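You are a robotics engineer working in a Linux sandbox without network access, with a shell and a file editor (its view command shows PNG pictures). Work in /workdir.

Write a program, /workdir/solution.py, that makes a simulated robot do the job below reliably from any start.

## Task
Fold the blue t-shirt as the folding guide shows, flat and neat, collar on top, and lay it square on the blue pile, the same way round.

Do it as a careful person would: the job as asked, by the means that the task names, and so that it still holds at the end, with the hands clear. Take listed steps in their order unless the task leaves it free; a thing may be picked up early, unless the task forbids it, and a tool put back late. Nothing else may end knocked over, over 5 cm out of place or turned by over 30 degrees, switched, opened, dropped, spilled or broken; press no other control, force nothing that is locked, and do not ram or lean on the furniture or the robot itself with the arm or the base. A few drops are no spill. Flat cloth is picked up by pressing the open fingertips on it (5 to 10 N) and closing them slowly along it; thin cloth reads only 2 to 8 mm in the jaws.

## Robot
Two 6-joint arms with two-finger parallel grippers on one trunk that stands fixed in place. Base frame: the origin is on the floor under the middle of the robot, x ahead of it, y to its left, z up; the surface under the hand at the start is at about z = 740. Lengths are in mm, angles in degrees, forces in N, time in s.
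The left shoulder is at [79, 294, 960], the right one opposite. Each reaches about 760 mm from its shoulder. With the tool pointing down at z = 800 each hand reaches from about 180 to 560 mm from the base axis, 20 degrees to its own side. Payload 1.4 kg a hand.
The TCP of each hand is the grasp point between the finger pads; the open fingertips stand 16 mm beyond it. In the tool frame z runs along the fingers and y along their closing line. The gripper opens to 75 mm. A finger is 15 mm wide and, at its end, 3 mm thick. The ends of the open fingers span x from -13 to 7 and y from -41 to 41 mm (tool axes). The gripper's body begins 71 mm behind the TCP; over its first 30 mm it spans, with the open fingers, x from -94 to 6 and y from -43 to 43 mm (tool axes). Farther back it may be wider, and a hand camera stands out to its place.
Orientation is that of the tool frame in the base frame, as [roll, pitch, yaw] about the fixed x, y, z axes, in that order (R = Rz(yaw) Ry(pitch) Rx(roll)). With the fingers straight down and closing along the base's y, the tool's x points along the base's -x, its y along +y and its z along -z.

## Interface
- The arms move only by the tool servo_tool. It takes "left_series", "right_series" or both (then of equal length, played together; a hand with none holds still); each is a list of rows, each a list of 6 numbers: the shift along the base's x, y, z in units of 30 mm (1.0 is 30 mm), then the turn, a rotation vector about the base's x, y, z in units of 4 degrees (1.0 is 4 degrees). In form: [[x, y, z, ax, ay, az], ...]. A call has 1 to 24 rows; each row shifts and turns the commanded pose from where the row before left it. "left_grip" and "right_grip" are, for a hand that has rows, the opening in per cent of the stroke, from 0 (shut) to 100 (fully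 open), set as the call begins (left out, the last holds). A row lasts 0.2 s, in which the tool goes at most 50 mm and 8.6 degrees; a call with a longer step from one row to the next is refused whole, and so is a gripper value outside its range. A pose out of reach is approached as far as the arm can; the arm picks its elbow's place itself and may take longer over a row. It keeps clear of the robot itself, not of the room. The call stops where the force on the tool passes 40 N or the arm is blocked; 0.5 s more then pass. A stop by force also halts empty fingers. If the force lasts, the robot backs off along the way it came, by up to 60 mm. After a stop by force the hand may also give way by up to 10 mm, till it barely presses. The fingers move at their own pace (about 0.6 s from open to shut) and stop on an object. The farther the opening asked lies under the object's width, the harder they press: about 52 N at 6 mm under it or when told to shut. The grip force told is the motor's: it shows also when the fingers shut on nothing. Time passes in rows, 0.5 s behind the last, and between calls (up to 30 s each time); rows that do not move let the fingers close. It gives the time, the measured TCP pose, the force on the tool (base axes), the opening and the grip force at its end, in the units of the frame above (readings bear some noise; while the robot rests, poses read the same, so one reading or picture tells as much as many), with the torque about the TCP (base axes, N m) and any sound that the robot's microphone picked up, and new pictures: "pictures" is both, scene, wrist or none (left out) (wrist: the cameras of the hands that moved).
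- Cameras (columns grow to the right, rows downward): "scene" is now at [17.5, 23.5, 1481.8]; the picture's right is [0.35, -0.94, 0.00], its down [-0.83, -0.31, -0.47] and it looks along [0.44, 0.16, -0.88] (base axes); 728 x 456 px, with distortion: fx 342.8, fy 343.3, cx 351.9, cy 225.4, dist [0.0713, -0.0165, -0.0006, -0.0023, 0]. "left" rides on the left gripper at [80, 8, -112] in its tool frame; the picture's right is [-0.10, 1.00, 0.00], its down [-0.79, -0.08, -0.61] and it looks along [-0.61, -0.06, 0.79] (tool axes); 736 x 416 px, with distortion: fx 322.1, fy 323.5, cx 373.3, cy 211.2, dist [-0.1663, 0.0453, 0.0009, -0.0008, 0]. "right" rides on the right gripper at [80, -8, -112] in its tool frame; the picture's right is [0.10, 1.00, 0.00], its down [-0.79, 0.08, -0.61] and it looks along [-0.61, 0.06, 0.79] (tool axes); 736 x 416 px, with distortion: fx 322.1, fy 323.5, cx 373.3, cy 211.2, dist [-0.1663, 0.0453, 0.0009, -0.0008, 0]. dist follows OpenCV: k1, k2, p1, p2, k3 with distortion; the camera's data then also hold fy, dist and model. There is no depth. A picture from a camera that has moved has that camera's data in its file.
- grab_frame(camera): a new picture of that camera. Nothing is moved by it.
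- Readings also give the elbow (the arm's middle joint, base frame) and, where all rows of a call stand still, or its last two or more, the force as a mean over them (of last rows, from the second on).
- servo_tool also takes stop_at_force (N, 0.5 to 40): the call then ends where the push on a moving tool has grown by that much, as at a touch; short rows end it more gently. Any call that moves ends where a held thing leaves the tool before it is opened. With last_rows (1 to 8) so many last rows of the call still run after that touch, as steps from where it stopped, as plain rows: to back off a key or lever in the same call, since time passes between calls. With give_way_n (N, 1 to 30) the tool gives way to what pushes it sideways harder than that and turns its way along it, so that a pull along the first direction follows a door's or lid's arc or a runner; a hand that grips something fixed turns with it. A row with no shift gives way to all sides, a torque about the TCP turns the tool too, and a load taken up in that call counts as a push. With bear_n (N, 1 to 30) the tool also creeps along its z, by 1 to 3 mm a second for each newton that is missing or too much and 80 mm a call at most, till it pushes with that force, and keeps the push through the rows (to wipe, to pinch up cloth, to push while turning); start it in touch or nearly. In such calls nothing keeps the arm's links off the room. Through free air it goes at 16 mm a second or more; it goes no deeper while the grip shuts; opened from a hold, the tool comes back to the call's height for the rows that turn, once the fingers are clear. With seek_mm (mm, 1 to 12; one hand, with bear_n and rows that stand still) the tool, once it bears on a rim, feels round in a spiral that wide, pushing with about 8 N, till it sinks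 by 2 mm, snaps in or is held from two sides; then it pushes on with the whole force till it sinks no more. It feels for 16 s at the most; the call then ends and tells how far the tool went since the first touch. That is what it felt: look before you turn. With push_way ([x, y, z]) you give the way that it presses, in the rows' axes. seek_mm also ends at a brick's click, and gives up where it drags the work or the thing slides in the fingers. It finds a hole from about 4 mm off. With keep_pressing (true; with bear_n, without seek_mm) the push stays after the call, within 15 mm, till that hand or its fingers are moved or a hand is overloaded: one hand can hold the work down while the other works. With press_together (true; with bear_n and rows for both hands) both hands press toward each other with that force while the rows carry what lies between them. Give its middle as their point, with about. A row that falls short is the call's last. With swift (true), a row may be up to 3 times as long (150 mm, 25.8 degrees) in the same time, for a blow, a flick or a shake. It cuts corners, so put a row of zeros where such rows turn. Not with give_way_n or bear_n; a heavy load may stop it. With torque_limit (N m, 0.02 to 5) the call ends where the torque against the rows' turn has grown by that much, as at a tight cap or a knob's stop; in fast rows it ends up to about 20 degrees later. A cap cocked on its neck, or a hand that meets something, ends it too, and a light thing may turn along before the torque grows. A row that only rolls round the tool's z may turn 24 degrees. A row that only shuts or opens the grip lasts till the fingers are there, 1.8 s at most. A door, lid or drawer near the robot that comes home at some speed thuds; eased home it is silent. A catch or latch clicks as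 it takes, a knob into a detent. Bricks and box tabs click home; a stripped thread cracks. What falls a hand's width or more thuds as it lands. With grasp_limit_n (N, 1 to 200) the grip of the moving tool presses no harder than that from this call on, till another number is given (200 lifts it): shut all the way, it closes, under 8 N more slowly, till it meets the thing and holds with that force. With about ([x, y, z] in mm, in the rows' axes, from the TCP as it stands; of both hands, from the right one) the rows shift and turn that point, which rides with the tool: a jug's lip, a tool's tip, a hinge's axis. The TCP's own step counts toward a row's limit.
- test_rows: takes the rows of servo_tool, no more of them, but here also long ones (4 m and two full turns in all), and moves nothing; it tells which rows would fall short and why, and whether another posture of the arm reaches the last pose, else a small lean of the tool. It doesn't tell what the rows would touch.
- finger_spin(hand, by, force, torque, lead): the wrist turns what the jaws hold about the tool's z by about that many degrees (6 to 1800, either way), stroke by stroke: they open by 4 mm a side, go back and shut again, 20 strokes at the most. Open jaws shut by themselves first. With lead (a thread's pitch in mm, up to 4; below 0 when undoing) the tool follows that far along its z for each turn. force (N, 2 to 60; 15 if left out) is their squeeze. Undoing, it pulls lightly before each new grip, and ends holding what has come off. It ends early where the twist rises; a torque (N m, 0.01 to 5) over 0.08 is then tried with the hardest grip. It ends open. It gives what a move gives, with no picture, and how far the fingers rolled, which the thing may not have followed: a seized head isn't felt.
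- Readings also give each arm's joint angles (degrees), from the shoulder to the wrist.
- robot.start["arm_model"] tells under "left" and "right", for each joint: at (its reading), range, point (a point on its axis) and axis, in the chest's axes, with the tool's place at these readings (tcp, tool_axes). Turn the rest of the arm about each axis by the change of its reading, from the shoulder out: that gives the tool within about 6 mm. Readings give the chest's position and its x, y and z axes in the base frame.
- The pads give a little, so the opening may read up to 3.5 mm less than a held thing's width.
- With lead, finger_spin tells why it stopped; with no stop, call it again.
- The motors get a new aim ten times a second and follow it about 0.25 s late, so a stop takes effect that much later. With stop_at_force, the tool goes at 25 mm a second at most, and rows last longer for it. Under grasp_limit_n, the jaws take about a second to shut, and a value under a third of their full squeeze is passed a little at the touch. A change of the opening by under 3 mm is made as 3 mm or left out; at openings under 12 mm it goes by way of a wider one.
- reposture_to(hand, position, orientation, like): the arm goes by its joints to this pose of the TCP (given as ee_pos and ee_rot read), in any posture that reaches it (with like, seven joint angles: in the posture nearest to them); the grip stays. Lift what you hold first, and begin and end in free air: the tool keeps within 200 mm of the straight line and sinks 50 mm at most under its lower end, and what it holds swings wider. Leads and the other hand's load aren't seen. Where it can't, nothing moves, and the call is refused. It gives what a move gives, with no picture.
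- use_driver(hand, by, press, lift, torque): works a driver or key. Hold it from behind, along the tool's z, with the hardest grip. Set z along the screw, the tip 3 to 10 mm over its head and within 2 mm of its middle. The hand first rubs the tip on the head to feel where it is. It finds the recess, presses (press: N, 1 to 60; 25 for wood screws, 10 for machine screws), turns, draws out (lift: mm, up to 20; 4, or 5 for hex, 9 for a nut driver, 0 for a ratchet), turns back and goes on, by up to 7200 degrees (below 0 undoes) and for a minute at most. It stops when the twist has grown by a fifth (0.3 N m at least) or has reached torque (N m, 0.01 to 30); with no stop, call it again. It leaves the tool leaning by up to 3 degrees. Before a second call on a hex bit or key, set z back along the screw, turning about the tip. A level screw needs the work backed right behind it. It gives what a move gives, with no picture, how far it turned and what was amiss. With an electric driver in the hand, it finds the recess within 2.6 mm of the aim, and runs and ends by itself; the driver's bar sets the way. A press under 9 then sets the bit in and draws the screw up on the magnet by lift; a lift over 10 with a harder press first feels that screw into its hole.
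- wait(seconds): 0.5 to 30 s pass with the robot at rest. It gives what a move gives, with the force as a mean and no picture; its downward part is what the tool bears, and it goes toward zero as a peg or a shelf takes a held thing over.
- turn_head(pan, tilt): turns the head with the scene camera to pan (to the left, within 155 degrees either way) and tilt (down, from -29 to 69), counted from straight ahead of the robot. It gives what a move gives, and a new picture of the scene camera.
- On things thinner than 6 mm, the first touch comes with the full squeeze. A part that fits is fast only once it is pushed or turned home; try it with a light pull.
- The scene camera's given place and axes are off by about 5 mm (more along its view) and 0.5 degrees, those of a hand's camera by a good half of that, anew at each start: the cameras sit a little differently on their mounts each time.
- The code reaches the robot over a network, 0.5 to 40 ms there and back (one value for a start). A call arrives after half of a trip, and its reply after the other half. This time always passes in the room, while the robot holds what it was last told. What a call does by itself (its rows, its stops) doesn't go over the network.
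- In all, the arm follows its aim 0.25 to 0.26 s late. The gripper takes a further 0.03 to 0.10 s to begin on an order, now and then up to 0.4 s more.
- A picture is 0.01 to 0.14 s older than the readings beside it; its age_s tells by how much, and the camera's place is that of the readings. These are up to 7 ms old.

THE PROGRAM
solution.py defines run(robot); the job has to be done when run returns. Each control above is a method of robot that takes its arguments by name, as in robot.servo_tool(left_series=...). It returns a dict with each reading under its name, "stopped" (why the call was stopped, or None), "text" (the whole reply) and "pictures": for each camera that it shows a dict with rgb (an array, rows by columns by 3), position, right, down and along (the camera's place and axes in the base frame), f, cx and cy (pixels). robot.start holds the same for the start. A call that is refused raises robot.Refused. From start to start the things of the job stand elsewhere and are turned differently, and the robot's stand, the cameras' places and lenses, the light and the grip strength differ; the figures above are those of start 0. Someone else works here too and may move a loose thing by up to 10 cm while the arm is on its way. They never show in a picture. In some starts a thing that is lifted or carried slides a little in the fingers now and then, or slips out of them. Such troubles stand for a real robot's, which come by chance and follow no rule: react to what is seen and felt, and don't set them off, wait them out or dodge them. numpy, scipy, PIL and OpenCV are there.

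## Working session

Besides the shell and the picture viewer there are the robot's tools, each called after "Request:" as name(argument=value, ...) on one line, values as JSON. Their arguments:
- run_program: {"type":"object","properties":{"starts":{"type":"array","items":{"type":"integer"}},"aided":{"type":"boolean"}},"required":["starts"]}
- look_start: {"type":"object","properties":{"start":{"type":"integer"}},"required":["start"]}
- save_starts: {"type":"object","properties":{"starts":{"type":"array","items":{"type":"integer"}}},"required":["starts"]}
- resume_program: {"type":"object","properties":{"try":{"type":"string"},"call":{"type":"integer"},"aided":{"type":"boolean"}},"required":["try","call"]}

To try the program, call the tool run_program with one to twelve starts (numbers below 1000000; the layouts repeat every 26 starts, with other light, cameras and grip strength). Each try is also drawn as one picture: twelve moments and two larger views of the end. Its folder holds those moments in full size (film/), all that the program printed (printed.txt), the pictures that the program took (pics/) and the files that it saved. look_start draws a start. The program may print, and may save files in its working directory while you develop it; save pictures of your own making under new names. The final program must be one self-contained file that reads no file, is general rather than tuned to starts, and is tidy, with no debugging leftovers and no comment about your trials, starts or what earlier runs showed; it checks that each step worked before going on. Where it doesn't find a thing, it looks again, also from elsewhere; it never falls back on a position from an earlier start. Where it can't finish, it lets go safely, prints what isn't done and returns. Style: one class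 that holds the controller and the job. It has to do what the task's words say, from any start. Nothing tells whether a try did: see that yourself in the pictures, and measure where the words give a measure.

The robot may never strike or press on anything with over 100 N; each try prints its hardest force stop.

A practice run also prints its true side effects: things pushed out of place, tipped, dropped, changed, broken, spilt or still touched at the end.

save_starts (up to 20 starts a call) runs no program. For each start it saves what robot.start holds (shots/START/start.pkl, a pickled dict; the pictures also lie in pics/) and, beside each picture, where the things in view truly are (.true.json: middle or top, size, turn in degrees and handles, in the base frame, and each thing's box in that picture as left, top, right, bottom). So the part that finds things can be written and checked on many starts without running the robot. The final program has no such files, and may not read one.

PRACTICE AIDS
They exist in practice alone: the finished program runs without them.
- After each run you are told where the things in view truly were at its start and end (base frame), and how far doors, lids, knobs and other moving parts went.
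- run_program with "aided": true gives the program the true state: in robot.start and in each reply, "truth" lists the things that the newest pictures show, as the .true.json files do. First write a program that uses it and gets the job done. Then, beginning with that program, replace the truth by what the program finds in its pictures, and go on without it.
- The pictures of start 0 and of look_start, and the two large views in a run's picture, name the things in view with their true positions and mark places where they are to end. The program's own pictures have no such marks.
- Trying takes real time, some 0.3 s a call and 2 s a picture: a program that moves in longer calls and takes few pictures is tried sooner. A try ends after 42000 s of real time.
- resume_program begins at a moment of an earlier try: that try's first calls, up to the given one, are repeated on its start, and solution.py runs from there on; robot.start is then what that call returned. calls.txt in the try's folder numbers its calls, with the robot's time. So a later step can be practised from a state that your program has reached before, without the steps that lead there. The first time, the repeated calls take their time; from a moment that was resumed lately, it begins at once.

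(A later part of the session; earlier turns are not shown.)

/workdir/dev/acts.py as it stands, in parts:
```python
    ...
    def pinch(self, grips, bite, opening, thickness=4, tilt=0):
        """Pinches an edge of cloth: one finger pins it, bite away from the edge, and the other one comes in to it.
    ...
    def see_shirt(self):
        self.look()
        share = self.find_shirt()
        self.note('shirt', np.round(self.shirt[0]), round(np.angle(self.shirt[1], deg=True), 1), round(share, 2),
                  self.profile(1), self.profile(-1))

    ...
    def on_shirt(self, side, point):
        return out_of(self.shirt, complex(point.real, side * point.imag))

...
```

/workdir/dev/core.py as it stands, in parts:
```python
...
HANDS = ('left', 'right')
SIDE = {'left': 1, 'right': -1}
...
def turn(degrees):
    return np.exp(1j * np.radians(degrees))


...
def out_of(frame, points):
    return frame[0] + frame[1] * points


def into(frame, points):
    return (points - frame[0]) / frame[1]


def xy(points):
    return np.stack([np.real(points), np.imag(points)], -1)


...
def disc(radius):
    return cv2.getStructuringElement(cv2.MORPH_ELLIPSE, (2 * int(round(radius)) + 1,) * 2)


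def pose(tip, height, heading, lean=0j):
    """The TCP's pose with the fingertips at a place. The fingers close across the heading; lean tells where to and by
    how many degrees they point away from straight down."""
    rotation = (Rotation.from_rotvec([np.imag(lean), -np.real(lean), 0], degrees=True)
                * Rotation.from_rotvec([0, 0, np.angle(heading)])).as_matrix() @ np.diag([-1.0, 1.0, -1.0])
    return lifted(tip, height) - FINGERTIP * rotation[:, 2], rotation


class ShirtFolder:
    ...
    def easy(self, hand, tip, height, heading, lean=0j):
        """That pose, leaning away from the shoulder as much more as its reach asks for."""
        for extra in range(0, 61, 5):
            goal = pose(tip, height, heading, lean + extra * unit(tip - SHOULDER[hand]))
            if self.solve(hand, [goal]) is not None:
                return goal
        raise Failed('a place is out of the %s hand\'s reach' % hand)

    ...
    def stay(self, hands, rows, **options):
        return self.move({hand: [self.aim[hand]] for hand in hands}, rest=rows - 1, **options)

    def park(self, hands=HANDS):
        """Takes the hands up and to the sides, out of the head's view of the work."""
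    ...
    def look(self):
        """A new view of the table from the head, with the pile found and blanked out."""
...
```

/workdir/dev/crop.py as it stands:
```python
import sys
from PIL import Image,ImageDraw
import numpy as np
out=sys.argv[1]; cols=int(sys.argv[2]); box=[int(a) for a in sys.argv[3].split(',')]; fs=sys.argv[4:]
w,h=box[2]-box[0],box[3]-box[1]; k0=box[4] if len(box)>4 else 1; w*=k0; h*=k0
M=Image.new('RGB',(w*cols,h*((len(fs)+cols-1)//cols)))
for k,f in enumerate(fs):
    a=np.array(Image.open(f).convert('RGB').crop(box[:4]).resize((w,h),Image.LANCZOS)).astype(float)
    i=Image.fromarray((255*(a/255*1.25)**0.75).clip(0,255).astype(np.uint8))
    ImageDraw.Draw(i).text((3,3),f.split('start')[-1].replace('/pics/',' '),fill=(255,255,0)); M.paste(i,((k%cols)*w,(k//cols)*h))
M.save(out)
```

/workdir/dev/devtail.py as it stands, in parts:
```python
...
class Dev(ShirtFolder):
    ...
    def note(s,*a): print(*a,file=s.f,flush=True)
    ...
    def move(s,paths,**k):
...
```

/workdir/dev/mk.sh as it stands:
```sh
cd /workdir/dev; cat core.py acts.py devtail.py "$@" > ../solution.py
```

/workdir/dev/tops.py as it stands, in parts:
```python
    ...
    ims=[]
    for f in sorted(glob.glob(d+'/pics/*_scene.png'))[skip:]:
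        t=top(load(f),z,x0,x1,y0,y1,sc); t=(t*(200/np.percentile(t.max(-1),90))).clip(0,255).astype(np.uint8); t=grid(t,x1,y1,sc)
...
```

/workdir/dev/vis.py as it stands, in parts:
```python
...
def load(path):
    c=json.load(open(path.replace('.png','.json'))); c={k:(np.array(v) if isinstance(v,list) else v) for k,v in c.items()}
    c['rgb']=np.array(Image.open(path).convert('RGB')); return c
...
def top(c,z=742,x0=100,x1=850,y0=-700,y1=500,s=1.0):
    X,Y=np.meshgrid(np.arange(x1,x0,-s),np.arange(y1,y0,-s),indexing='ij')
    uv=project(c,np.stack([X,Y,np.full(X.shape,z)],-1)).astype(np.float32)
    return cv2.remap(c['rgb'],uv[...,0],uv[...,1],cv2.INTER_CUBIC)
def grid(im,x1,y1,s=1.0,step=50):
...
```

View /tmp/c.png

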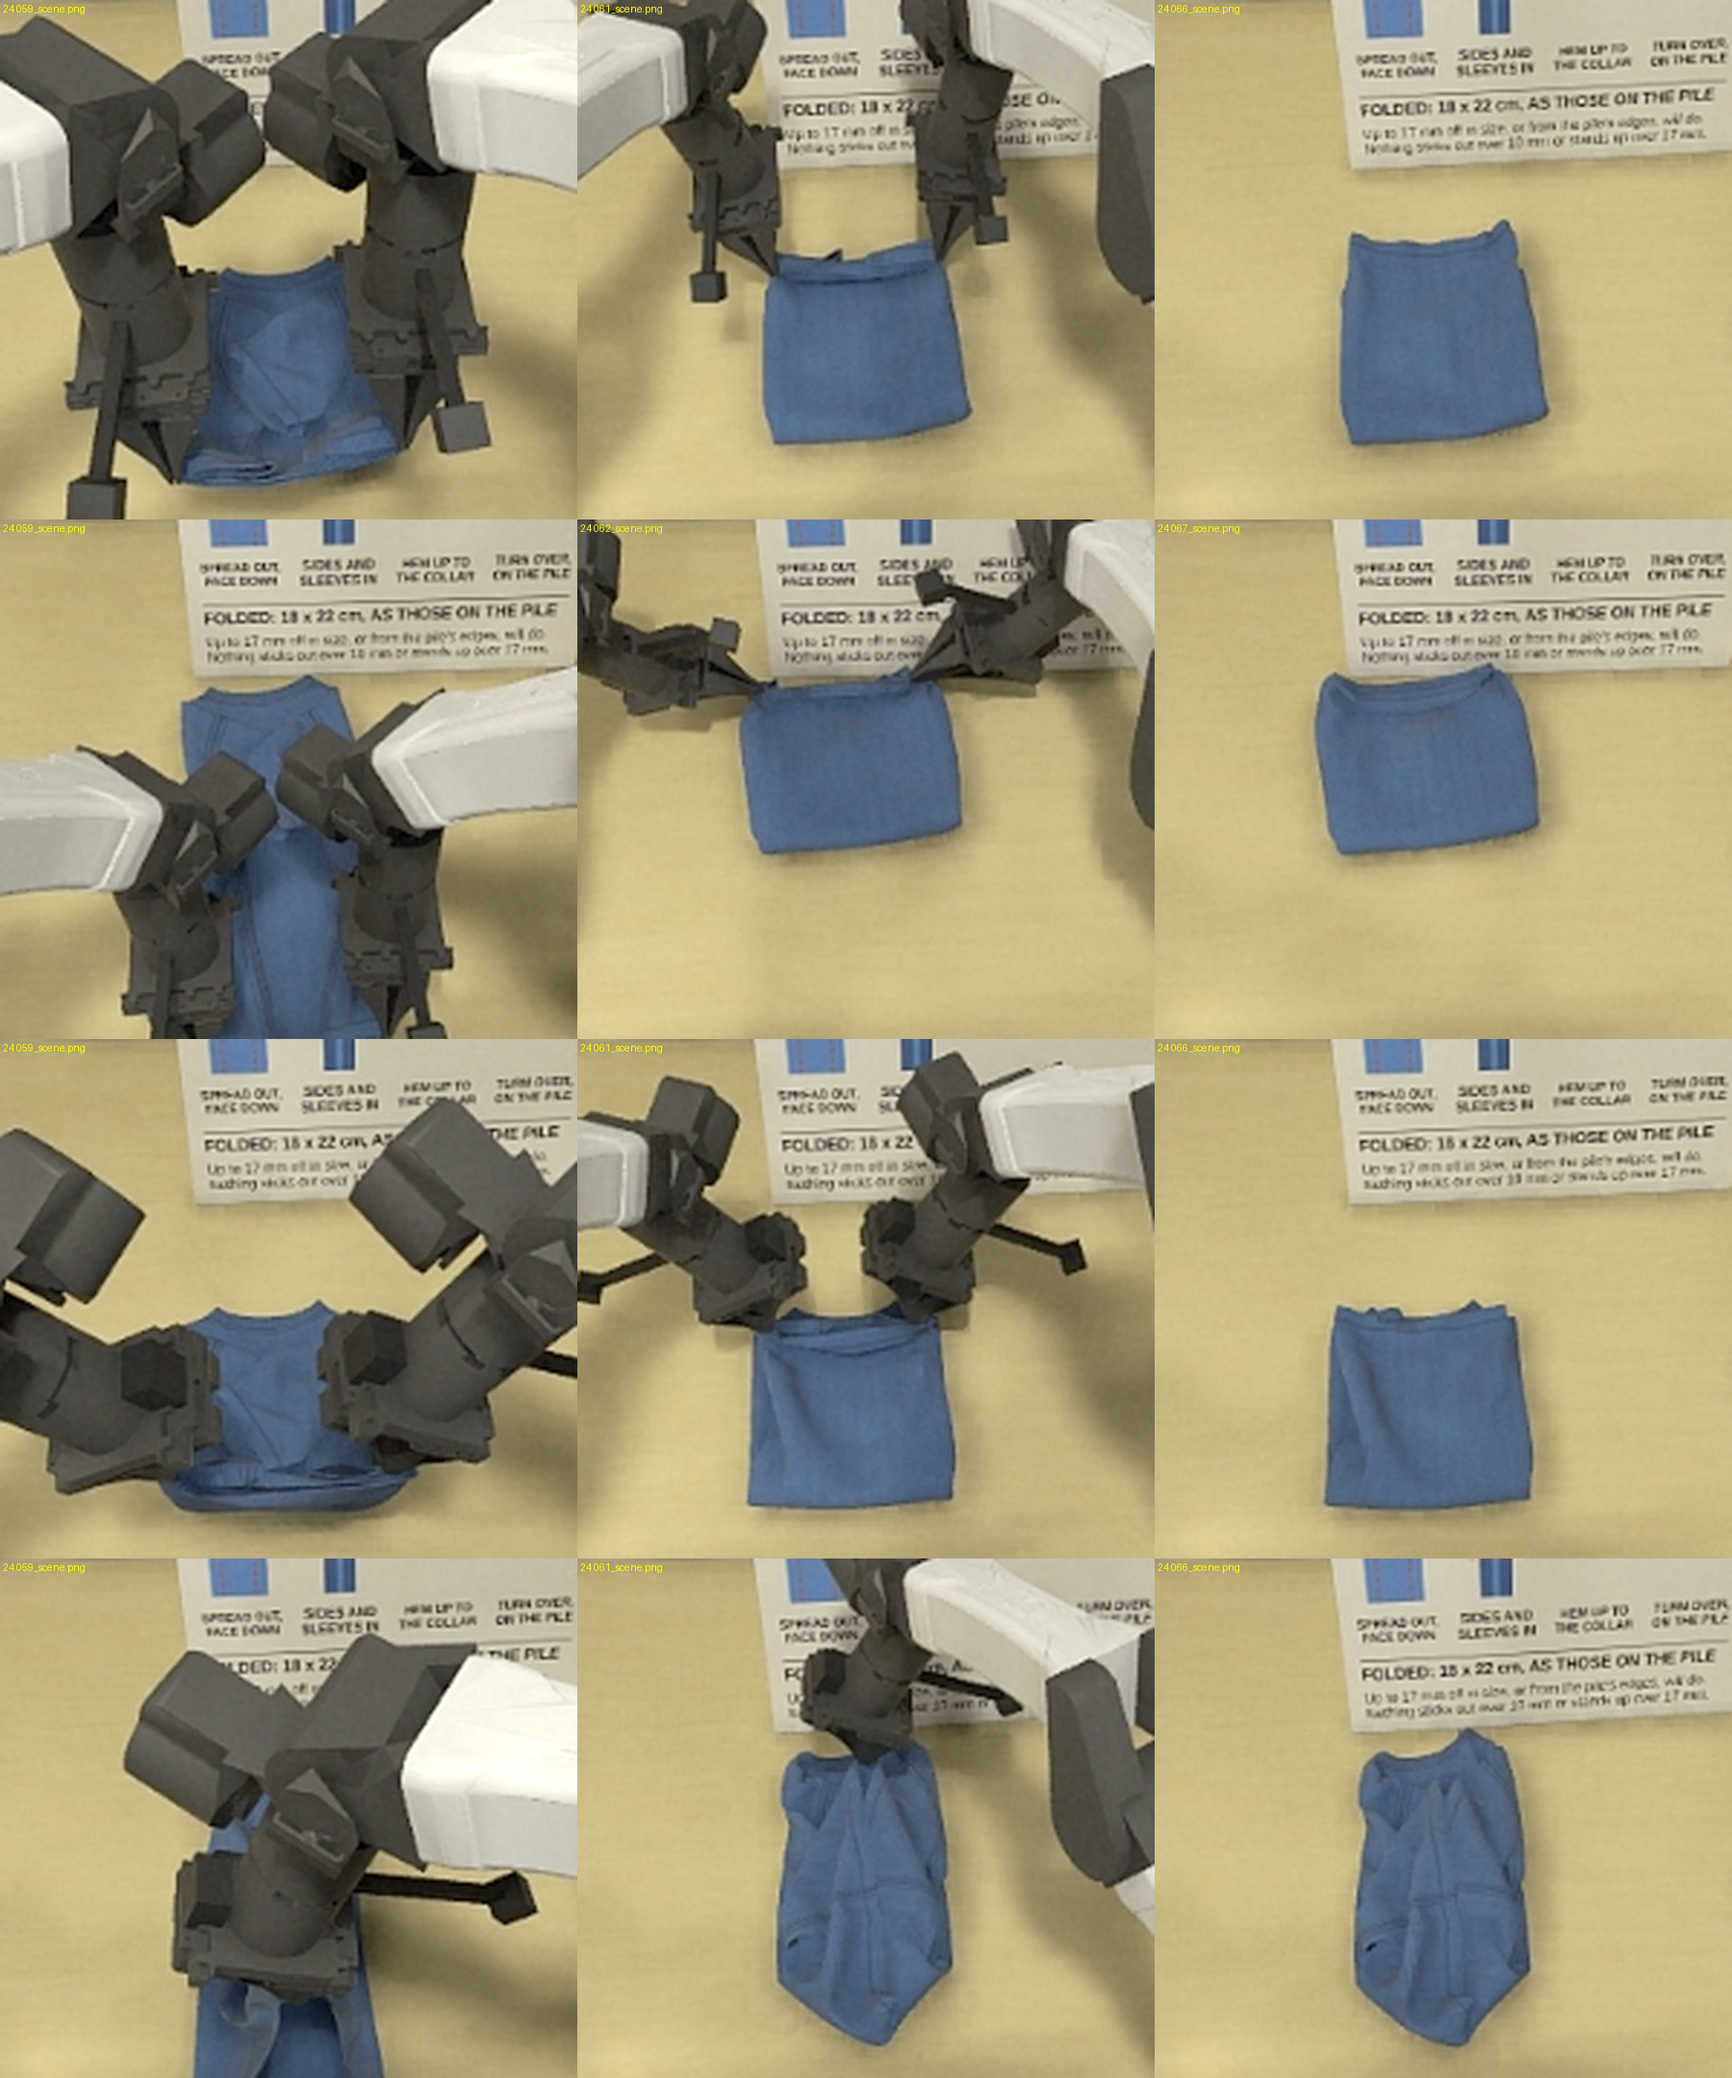

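```bash
cd /workdir; cat > dev/topv.py <<'E'
"""topv.py out cols x0,x1,y0,y1,scale,z files: top views"""
import sys,os; sys.path.insert(0,'/workdir/dev')
from vis import *
out=sys.argv[1]; n=int(sys.argv[2]); x0,x1,y0,y1,sc,z=[float(a) for a in sys.argv[3].split(',')]; x0,x1,y0,y1=map(int,(x0,x1,y0,y1)); al=[]
for f in sys.argv[4:]:
    t=top(load(f),z,x0,x1,y0,y1,sc); t=(t*(230/np.percentile(t.max(-1),90))).clip(0,255); t=(255*(t/255)**0.8).astype(np.uint8); t=grid(t,x1,y1,sc)
    cv2.putText(t,f.split('runs/')[-1].replace('/pics/',' ').replace('_scene.png',''),(40,t.shape[0]-6),0,0.5,(255,60,60),2); al.append(t)
rows=[al[i:i+n] for i in range(0,len(al),n)]; n=max(map(len,rows))
Image.fromarray(np.vstack([np.hstack(r+[r[0]*0]*(n-len(r))) for r in rows])).save(out)
E
python3 dev/topv.py /tmp/a.png 3 250,600,-200,150,0.7,750 runs/011_start24/pics/065_scene.png runs/013_start24/pics/066_scene.png runs/015_start24/pics/066_scene.png; sed -n 1,40p dev/vis.py | head -40; cut -c1-160 runs/013_start24/log.txt | sed -n 12,20p
```

```text
import numpy as np, cv2, json
from PIL import Image
def load(path):
    c=json.load(open(path.replace('.png','.json'))); c={k:(np.array(v) if isinstance(v,list) else v) for k,v in c.items()}
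    c['rgb']=np.array(Image.open(path).convert('RGB')); return c
def project(c,P):
    d=np.asarray(P,float)-c['position']; z=d@c['along']; x=d@c['right']/z; y=d@c['down']/z
    k1,k2,p1,p2,k3=c['dist']; r2=x*x+y*y; g=1+k1*r2+k2*r2**2+k3*r2**3
    xd=x*g+2*p1*x*y+p2*(r2+2*x*x); yd=y*g+p1*(r2+2*y*y)+2*p2*x*y
    uv=np.stack([c['f']*xd+c['cx'],c['fy']*yd+c['cy']],-1); uv[(z<=0)|(r2>3.0)]=-1e4
    return uv
def top(c,z=742,x0=100,x1=850,y0=-700,y1=500,s=1.0):
    X,Y=np.meshgrid(np.arange(x1,x0,-s),np.arange(y1,y0,-s),indexing='ij')
    uv=project(c,np.stack([X,Y,np.full(X.shape,z)],-1)).astype(np.float32)
    return cv2.remap(c['rgb'],uv[...,0],uv[...,1],cv2.INTER_CUBIC)
def grid(im,x1,y1,s=1.0,step=50):
    im=im.copy(); h,w=im.shape[:2]; ov=im.copy()
    for x in range(-1000,1500,step):
        r=int(round((x1-x)/s))
        if 0<=r<h:
            cv2.line(ov,(0,r),(w,r),(255,255,255),1)
            if x%100==0: cv2.putText(im,str(x),(2,r-2),0,0.4,(255,255,0),1); cv2.putText(ov,str(x),(2,r-2),0,0.4,(255,255,0),1)
    for y in range(-1000,1500,step):
        q=int(round((y1-y)/s))
        if 0<=q<w:
            cv2.line(ov,(q,0),(q,h),(255,255,255),1)
            if y%100==0: cv2.putText(im,str(y),(q+2,12),0,0.4,(255,255,0),1); cv2.putText(ov,str(y),(q+2,12),0,0.4,(255,255,0),1)
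    return cv2.addWeighted(im,0.8,ov,0.2,0)
widths [1.8, 1.8]
6 hem l t 75.1 [235.1  66.6 969.2] off [-0.9 -2.2 -1.6] F [-0.2, -0.4, -2.0] w 1.8  real 96 
6 hem r t 75.1 [235.1 -89.5 969.3] off [-0.6 -0.8 -1.5] F [-0.2, 0.2, -1.7] w 1.8  real 96 
7 look {'centre': [349.0, -26.0, 796.0], 'top_z': 961.0, 'own_corners': [[232.0, -35.0, 951.0], [229.0, 3.0, 953.0], [424.0, -83.0, 747.0], [436.0, 19.0, 751.0]
neck (518-34j)
8 hem l t 79.4 [497.   54.9 809.9] off [-2.7  0.1 -0.8] F [6.4, -2.3, -0.9] w 1.8  real 160 
8 hem r t 79.4 [ 493.  -109.9  809.1] off [-3.3 -2.5 -1.7] F [2.2, 0.6, -0.4] w 1.8  real 160 
9 look {'centre': [423.0, -30.0, 755.0], 'top_z': 804.0, 'own_corners': [[498.0, -53.0, 788.0], [511.0, -10.0, 794.0], [424.0, -83.0, 746.0], [437.0, 19.0, 750.
10 hem.stay l t 80.9 [496.6  54.9 809. ] off [-3.1  0.1 -1.7] F [-0.3, -0.4, 0.5] w 23.8  real 185 
```

View /tmp/a.png

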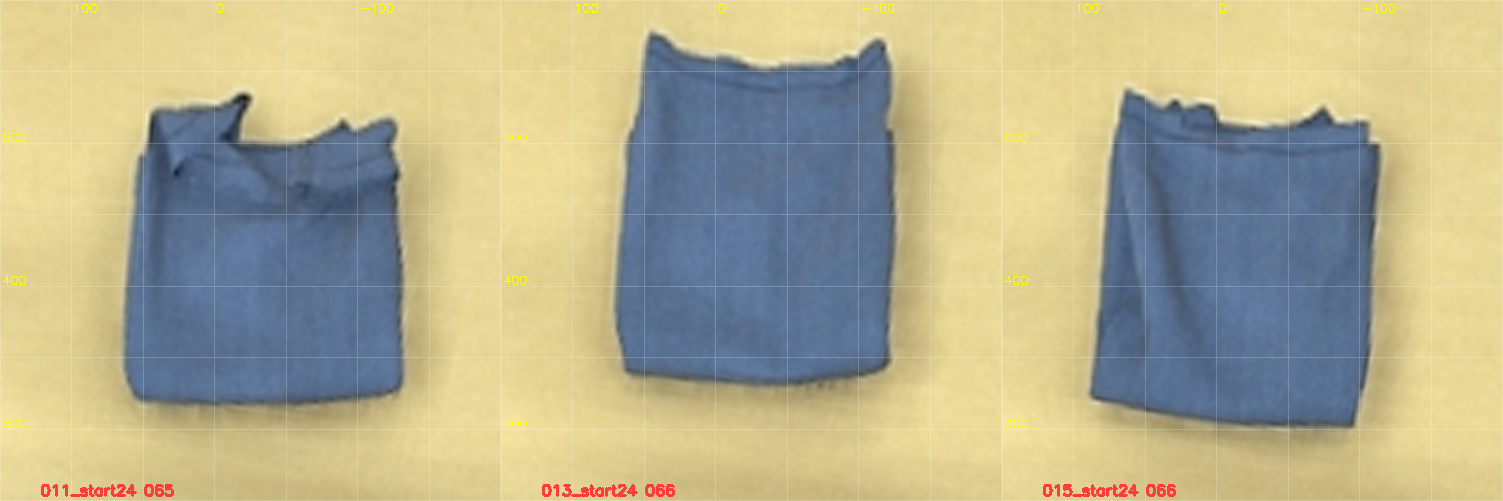

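```bash
cd /workdir; cat >> dev/acts.py <<'E'
    def fold_hem(self, tab=8, bite=20, lift=215, reach=372, drop=50):
        heading, grips = self.shirt[1], {}
        for hand in HANDS:
            side = SIDE[hand]
            rim = self.rim(side)
            width = np.median(rim.imag[(rim.real > 12) & (rim.real < 45)])
            grips[hand] = self.on_shirt(side, tab + 1j * width), 1j * side * heading, heading, -10
        places = self.pinch(grips, bite, 34, thickness=8, tilt=3)
        leans = {hand: (-10 - 8j * SIDE[hand]) * heading for hand in HANDS}
        tops = {hand: places[hand] + (8 + 4j * SIDE[hand]) * heading for hand in HANDS}
        self.move({hand: [pose(tops[hand], 60, heading, leans[hand]), self.easy(hand, tops[hand], lift, heading, leans[hand])]
                   for hand in HANDS}, speed=150)
        self.look()
        self.shirt = complex(*self.t['neck'][:2]) - 434 * heading, heading
        across = (tops['left'] - tops['right']) / 2
        fold, end = [out_of(self.shirt, u) + self.offset for u in (210, reach)]
        start = into((fold, heading), np.mean(list(tops.values())))
        first, last = complex(start.real, lift), complex(abs(end - fold), drop)
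        paths = {hand: [] for hand in HANDS}
        for share in np.arange(1, 9) / 8:
            spoke = first * (last / first) ** share
            for hand in HANDS:
                tip = fold + heading * complex(spoke.real, start.imag * (1 - share)) + SIDE[hand] * across
                paths[hand].append(self.easy(hand, tip, spoke.imag, heading, leans[hand] - 10 * share * heading))
        self.move(paths, speed=150)
        self.stay(HANDS, 1, opening=24)
        self.park()

    def find_packet(self):
        view = self.scene
        count, labels, stats, _ = cv2.connectedComponentsWithStats(cv2.morphologyEx(view.bare, cv2.MORPH_OPEN, disc(8)))
        mask = np.uint8(labels == 1 + stats[1:, cv2.CC_STAT_AREA].argmax())
        edge = view.grid[mask > cv2.erode(mask, disc(1))]
        (x, y), _, angle = cv2.minAreaRect(np.float32(xy(edge)))
        heading = max(turn(angle + np.arange(4) * 90), key=lambda h: (h / self.shirt[1]).real)
        local = into((complex(x, y), heading), view.grid[mask > 0])
        low, high = [complex(np.percentile(local.real, p), np.percentile(local.imag, p)) for p in (3, 97)]
        self.packet, self.size = (out_of((complex(x, y), heading), (low + high) / 2), heading), (high - low) / 0.94
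        self.note('packet', np.round(self.packet[0]), round(np.angle(heading, deg=True), 1), np.round(self.size))

E
cat > dev/e9.py <<'E'
def run(robot):
    b=Dev(robot); b.shirt=(223-15j,turn(-1.7)); b.halves={1:[94j,420+86j],-1:[100j,420+95j]}; b.see_shirt()
    b.offset=-5+6j; b.pics='none'
    b.fold_hem(); b.look(); b.find_packet()
E
sh dev/mk.sh e9.py
```

```text
(no output)
```

Request:
resume_program(try="009_start24", call=39, aided=true)

```text
start 24: the program ran to its end; ended at 84 s after 11 calls; force stops 0; side effects: none; picture: runs/017_start24/film.png
truly, at the start (base frame, mm): blue t-shirt middle [454.0, -22.0, 742.0], its own corners (two of the hem, then the upper outer ends) [[218.0, -183.0, 742.0], [227.0, 150.0, 742.0], [573.0, 227.0, 742.0], [563.0, -277.0, 743.0]], the middle of its top edge [657.0, -27.0, 742.0], 100% lying open; folded blue t-shirt middle [338.0, -425.0, 792.0], turned -98.0 degrees; folded blue t-shirt middle [340.0, -433.0, 771.0], turned -97.0 degrees; folded blue t-shirt middle [346.0, -430.0, 750.0], turned -100.0 degrees; folding guide middle [756.0, -175.0, 873.0], turned -95.0 degrees
truly, at the end (base frame, mm): blue t-shirt middle [407.0, -28.0, 753.0], its own corners (two of the hem, then the upper outer ends) [[464.0, -47.0, 777.0], [474.0, -9.0, 779.0], [423.0, -80.0, 745.0], [435.0, 21.0, 750.0]], the middle of its top edge [516.0, -30.0, 742.0], 27% lying open; folded blue t-shirt middle [338.0, -425.0, 792.0], turned -98.0 degrees; folded blue t-shirt middle [340.0, -433.0, 771.0], turned -97.0 degrees; folded blue t-shirt middle [346.0, -430.0, 750.0], turned -100.0 degrees
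```

```bash
cd /workdir; cut -c1-220 runs/017_start24/log.txt; tail -3 runs/017_start24/calls.txt;  python3 dev/topv.py /tmp/a.png 3 200,600,-560,150,0.7,750 $(ls runs/017_start24/pics/*scene.png | tail -1)
```

```text
1 look {'centre': [448.0, -26.0, 747.0], 'top_z': 775.0, 'own_corners': [[237.0, -44.0, 749.0], [225.0, 10.0, 755.0], [545.0, -84.0, 749.0], [555.0, 11.0, 757.0]], 'lies_open': 0.55, 'neck': [654.0, -27.0, 742.0]}
shirt (223-16j) -1.6 0.86 [92, 91, 93, 93, 92, 91, 88, 85, 86] [91, 92, 99, 102, 100, 99, 96, 93, 86]
2 pinch l t 69.4 [230.3  78.8 789.3] off [-1.1 -1.   1.6] F [0.5, 0.2, 0.1] w 34.0  real 7 
2 pinch r t 69.4 [ 225.2 -101.8  789.5] off [-1.2 -1.5  1.8] F [-0.2, 0.5, 2.2] w 34.0  real 7 
locate {'left': (np.complex128(-7+7j), np.float64(0.9272001411969109)), 'right': (np.complex128(-3+5j), np.float64(0.8995863596458276))}
3 pinch l t 70.1 [228.4  80.9 774. ] off [-1.5 -0.4  1.8] F [-0.3, 1.0, 1.3] w 34.0  real 10 
3 pinch r t 70.1 [ 227.6 -102.1  773.8] off [-1.3 -1.6  1.8] F [0.0, 0.2, 1.1] w 34.0  real 10 
4 pinch.stay l t 71.8 [226.9  79.7 760.2] off [ -3.   -1.6 -12. ] F [2.7, 1.7, 12.8] w 34.0  real 34 
4 pinch.stay r t 71.8 [ 225.8 -100.8  756.6] off [ -3.1  -0.3 -15.4] F [1.4, -1.2, 9.8] w 34.0  real 34 
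5 pinch l t 72.8 [224.5  63.7 761.3] off [ -4.9  -0.7 -10.9] F [-0.4, 2.3, 8.0] w 1.8  real 54 
5 pinch r t 72.8 [223.3 -85.5 757.9] off [ -6.1  -2.  -14.1] F [3.4, -2.1, 11.1] w 2.0  real 54 
6 fold_hem l t 75.1 [236.7  68.5 968.1] off [-0.3 -0.5 -2.5] F [0.1, 0.5, -1.3] w 1.8  real 102 
6 fold_hem r t 75.1 [236.4 -91.5 968.2] off [-0.3 -1.6 -2.4] F [-1.1, -0.5, -1.1] w 2.0  real 102 
7 look {'centre': [349.0, -26.0, 797.0], 'top_z': 961.0, 'own_corners': [[231.0, -40.0, 946.0], [231.0, 6.0, 956.0], [423.0, -80.0, 747.0], [434.0, 21.0, 752.0]], 'lies_open': 0.37, 'neck': [516.0, -30.0, 742.0]}
8 fold_hem l t 79.0 [450.   57.8 807.4] off [-2.4 -0.7  2.1] F [0.4, -0.2, 1.3] w 1.8  real 172 
8 fold_hem r t 79.0 [ 452.5 -103.8  805.1] off [-0.6 -1.3 -0. ] F [-5.7, -1.5, 0.3] w 2.0  real 172 
9 fold_hem.stay l t 79.9 [450.3  57.3 806. ] off [-2.1 -1.2  0.7] F [-4.3, 1.9, 0.6] w 23.8  real 188 
9 fold_hem.stay r t 79.9 [ 451.6 -104.2  804.9] off [-1.5 -1.7 -0.2] F [-4.9, -1.6, -0.3] w 24.0  real 188 
10 park l t 83.8 [258.  467.7 949.3] off [-2.  -2.3 -0.7] F [2.0, 1.4, 0.3] w 23.8  real 202 
10 park r t 83.8 [ 198.7 -600.1  948.5] off [-1.3 -0.1 -1.5] F [1.3, -3.4, 0.6] w 24.0  real 202 
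11 look {'centre': [407.0, -28.0, 753.0], 'top_z': 795.0, 'own_corners': [[464.0, -47.0, 777.0], [474.0, -9.0, 779.0], [423.0, -80.0, 745.0], [435.0, 21.0, 750.0]], 'lies_open': 0.27, 'neck': [516.0, -30.0, 742.0]}
packet (419-26j) -0.0 (199+188j)
48 79.9 s servo_tool
49 83.8 s servo_tool
50 83.8 s grab_frame
```

View /tmp/a.png

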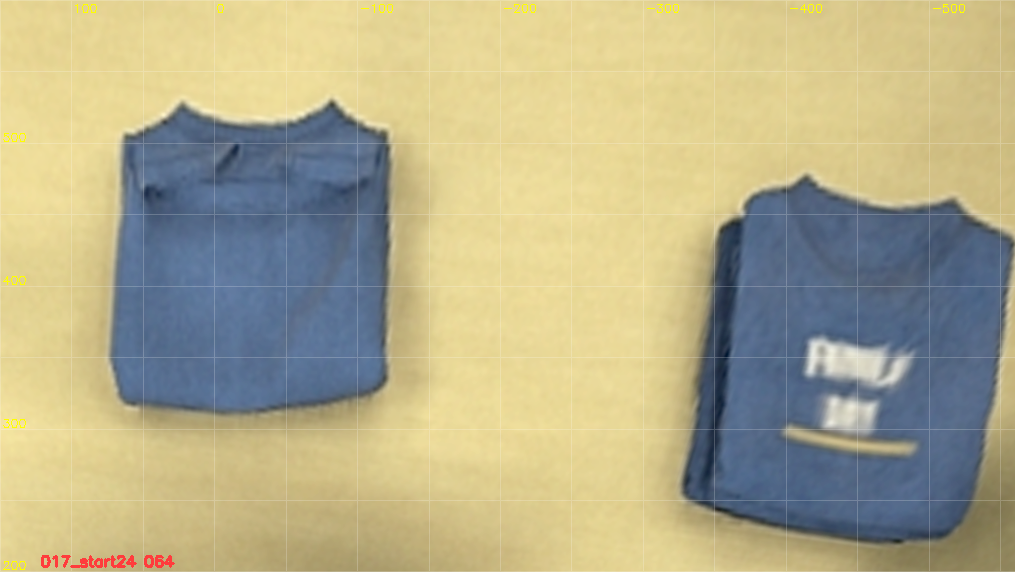

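```bash
cd /workdir; tail -3 runs/015_start24/calls.txt; cat > dev/e10.py <<'E'
def flip(b,edge,normal,heading,L,bite=24,opening=40,shift=0,lean1=0j):
    h='right'; pitch=10 if abs(heading.imag)>.7 else 0
    P=b.pinch({h:(edge,normal,heading,pitch)},bite,opening,thickness=18)[h]; b.note('width',b.state['right_gripper_width'])
    c=P-normal*(L-bite); R=L-bite
    up=[b.easy(h,c+normal*R*np.cos(a),R*np.sin(a)*1.0+4,heading,pitch*heading) for a in np.radians([15,30,45,60,75,90])]
    b.move({h:up},speed=150,pictures='wrist'); b.look()
    c+=shift
    dn=[b.easy(h,c+normal*R*np.cos(a),R*np.sin(a)*.9+28*(a/np.pi*2-1),heading,lean1) for a in np.radians([90,105,120,135,150,165,180])]
    b.move({h:dn},speed=150,pictures='wrist')
    b.stay([h],1,opening=30); b.park([h]); b.look()
def drag(b,edge,normal,heading,path,bite=24,opening=40):
    h='right'
    P=b.pinch({h:(edge,normal,heading,0)},bite,opening,thickness=18)[h]; b.note('width',b.state['right_gripper_width'])
    for leg in path:
        b.move({h:[b.easy(h,p+b.offset,z,heading) for p,z in leg]},speed=120,pictures='wrist'); b.look()
    b.stay([h],1,opening=30); b.park([h]); b.look()
def run(robot):
    b=Dev(robot); b.shirt=(223-15j,turn(-4)); b.offset=-5+6j; b.look(); b.find_packet()
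    F=b.packet; U=F[1]; L,W=b.size.real,b.size.imag; k=(b.k-18)%3
    if k==0: flip(b,out_of(F,-L/2),-U,1j*U,L,shift=-190)
    if k==1: flip(b,out_of(F,.5j*W),1j*U,U,W,shift=60j)
    if k==2:
        Q=b.pile; e=out_of(F,-.5j*W)
        drag(b,e,-1j*U,U,[[(e,30),(out_of(Q,-10+190j),40),(out_of(Q,-10+110j),100),(out_of(Q,-10+40j),100)],[(out_of(Q,-10-65j),80)]])
E
sh dev/mk.sh e10.py
```

```text
50 82.0 s servo_tool
51 86.1 s servo_tool
52 86.1 s grab_frame
```

Request:
resume_program(try="015_start24", call=51, aided=true)

```text
start 24: the program ran to its end; ended at 107 s after 11 calls; force stops 0; side effects: none; picture: runs/018_start24/film.png
truly, at the start (base frame, mm): blue t-shirt middle [454.0, -22.0, 742.0], its own corners (two of the hem, then the upper outer ends) [[218.0, -183.0, 742.0], [227.0, 150.0, 742.0], [573.0, 227.0, 742.0], [563.0, -277.0, 743.0]], the middle of its top edge [657.0, -27.0, 742.0], 100% lying open; folded blue t-shirt middle [338.0, -425.0, 792.0], turned -98.0 degrees; folded blue t-shirt middle [340.0, -433.0, 771.0], turned -97.0 degrees; folded blue t-shirt middle [346.0, -430.0, 750.0], turned -100.0 degrees; folding guide middle [756.0, -175.0, 873.0], turned -95.0 degrees
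truly, at the end (base frame, mm): blue t-shirt middle [441.0, -39.0, 763.0], its own corners (two of the hem, then the upper outer ends) [[411.0, -63.0, 743.0], [447.0, -12.0, 741.0], [409.0, -79.0, 785.0], [402.0, 6.0, 776.0]], the middle of its top edge [428.0, -41.0, 742.0], 17% lying open; folded blue t-shirt middle [338.0, -425.0, 792.0], turned -98.0 degrees; folded blue t-shirt middle [340.0, -433.0, 771.0], turned -97.0 degrees; folded blue t-shirt middle [346.0, -430.0, 750.0], turned -100.0 degrees
```

Request:
resume_program(try="015_start24", call=51, aided=true)

```text
start 24: the program crashed; ended at 91 s after 2 calls; force stops 0; side effects: none; picture: runs/019_start24/film.png
truly, at the start (base frame, mm): blue t-shirt middle [454.0, -22.0, 742.0], its own corners (two of the hem, then the upper outer ends) [[218.0, -183.0, 742.0], [227.0, 150.0, 742.0], [573.0, 227.0, 742.0], [563.0, -277.0, 743.0]], the middle of its top edge [657.0, -27.0, 742.0], 100% lying open; folded blue t-shirt middle [338.0, -425.0, 792.0], turned -98.0 degrees; folded blue t-shirt middle [340.0, -433.0, 771.0], turned -97.0 degrees; folded blue t-shirt middle [346.0, -430.0, 750.0], turned -100.0 degrees; folding guide middle [756.0, -175.0, 873.0], turned -95.0 degrees
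truly, at the end (base frame, mm): blue t-shirt middle [404.0, -14.0, 751.0], its own corners (two of the hem, then the upper outer ends) [[501.0, -47.0, 744.0], [525.0, 12.0, 745.0], [418.0, -68.0, 745.0], [436.0, 30.0, 749.0]], the middle of its top edge [514.0, -22.0, 742.0], 27% lying open; folding guide middle [749.0, -174.0, 873.0], turned -94.0 degrees
Traceback (most recent call last):
  File "solution.py", line 573, in run
    if k==1: flip(b,out_of(F,.5j*W),1j*U,U,W,shift=60j)
             ~~~~^^^^^^^^^^^^^^^^^^^^^^^^^^^^^^^^^^^^^^
  File "solution.py", line 555, in flip
    P=b.pinch({h:(edge,normal,heading,pitch)},bite,opening,thickness=18)[h]; b.note('width',b.state['right_gripper_width'])
      ~~~~~~~~~~~~~~~~~~~~~~~~~~~~~~~~~~~~~~~~~~~~~~~~~~~~~~~~~~~~~~~~~~^^^
TypeError: 'NoneType' object is not subscriptable
```

Request:
resume_program(try="015_start24", call=51, aided=true)

```text
start 24: the program ran to its end; ended at 102 s after 12 calls; force stops 0; side effects: none; picture: runs/020_start24/film.png
truly, at the start (base frame, mm): blue t-shirt middle [454.0, -22.0, 742.0], its own corners (two of the hem, then the upper outer ends) [[218.0, -183.0, 742.0], [227.0, 150.0, 742.0], [573.0, 227.0, 742.0], [563.0, -277.0, 743.0]], the middle of its top edge [657.0, -27.0, 742.0], 100% lying open; folded blue t-shirt middle [338.0, -425.0, 792.0], turned -98.0 degrees; folded blue t-shirt middle [340.0, -433.0, 771.0], turned -97.0 degrees; folded blue t-shirt middle [346.0, -430.0, 750.0], turned -100.0 degrees; folding guide middle [756.0, -175.0, 873.0], turned -95.0 degrees
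truly, at the end (base frame, mm): blue t-shirt middle [325.0, -327.0, 781.0], its own corners (two of the hem, then the upper outer ends) [[405.0, -434.0, 804.0], [416.0, -261.0, 756.0], [381.0, -316.0, 766.0], [311.0, -254.0, 750.0]], the middle of its top edge [404.0, -221.0, 742.0], 35% lying open; folded blue t-shirt middle [338.0, -426.0, 792.0], turned -98.0 degrees; folded blue t-shirt middle [340.0, -434.0, 771.0], turned -97.0 degrees; folded blue t-shirt middle [346.0, -430.0, 750.0], turned -100.0 degrees
```

```bash
cd /workdir; for k in 18 19 20; do grep -E "width|!|packet|locate|stopped" runs/0${k}_start24/log.txt | cut -c1-250; done; python3 dev/crop.py /tmp/c.png 3 240,100,600,330,2 $(for k in 18 19 20; do ls runs/0${k}_start24/pics/*_scene.png | tail -3; done);python3 dev/crop.py /tmp/b.png 4 110,0,626,416,1 $(for k in 18 19 20; do ls runs/0${k}_start24/pics/*_right.png | tail -4; done)
```

```text
packet (416-15j) -4.9 (213+189j)
locate {'right': (np.complex128(12j), np.float64(0.93801865987204))}
width 2.8
packet (416-15j) -5.0 (213+188j)
   ! right hand out of reach, approached as far as the arm can: row 20 (row 20: the arm can't take that pose from this posture; short by 17.0 mm and 3.0 degrees)
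packet (416-15j) -5.0 (213+188j)
locate {'right': (np.complex128(-6+6j), np.float64(0.9534315163586591))}
width 2.8
```

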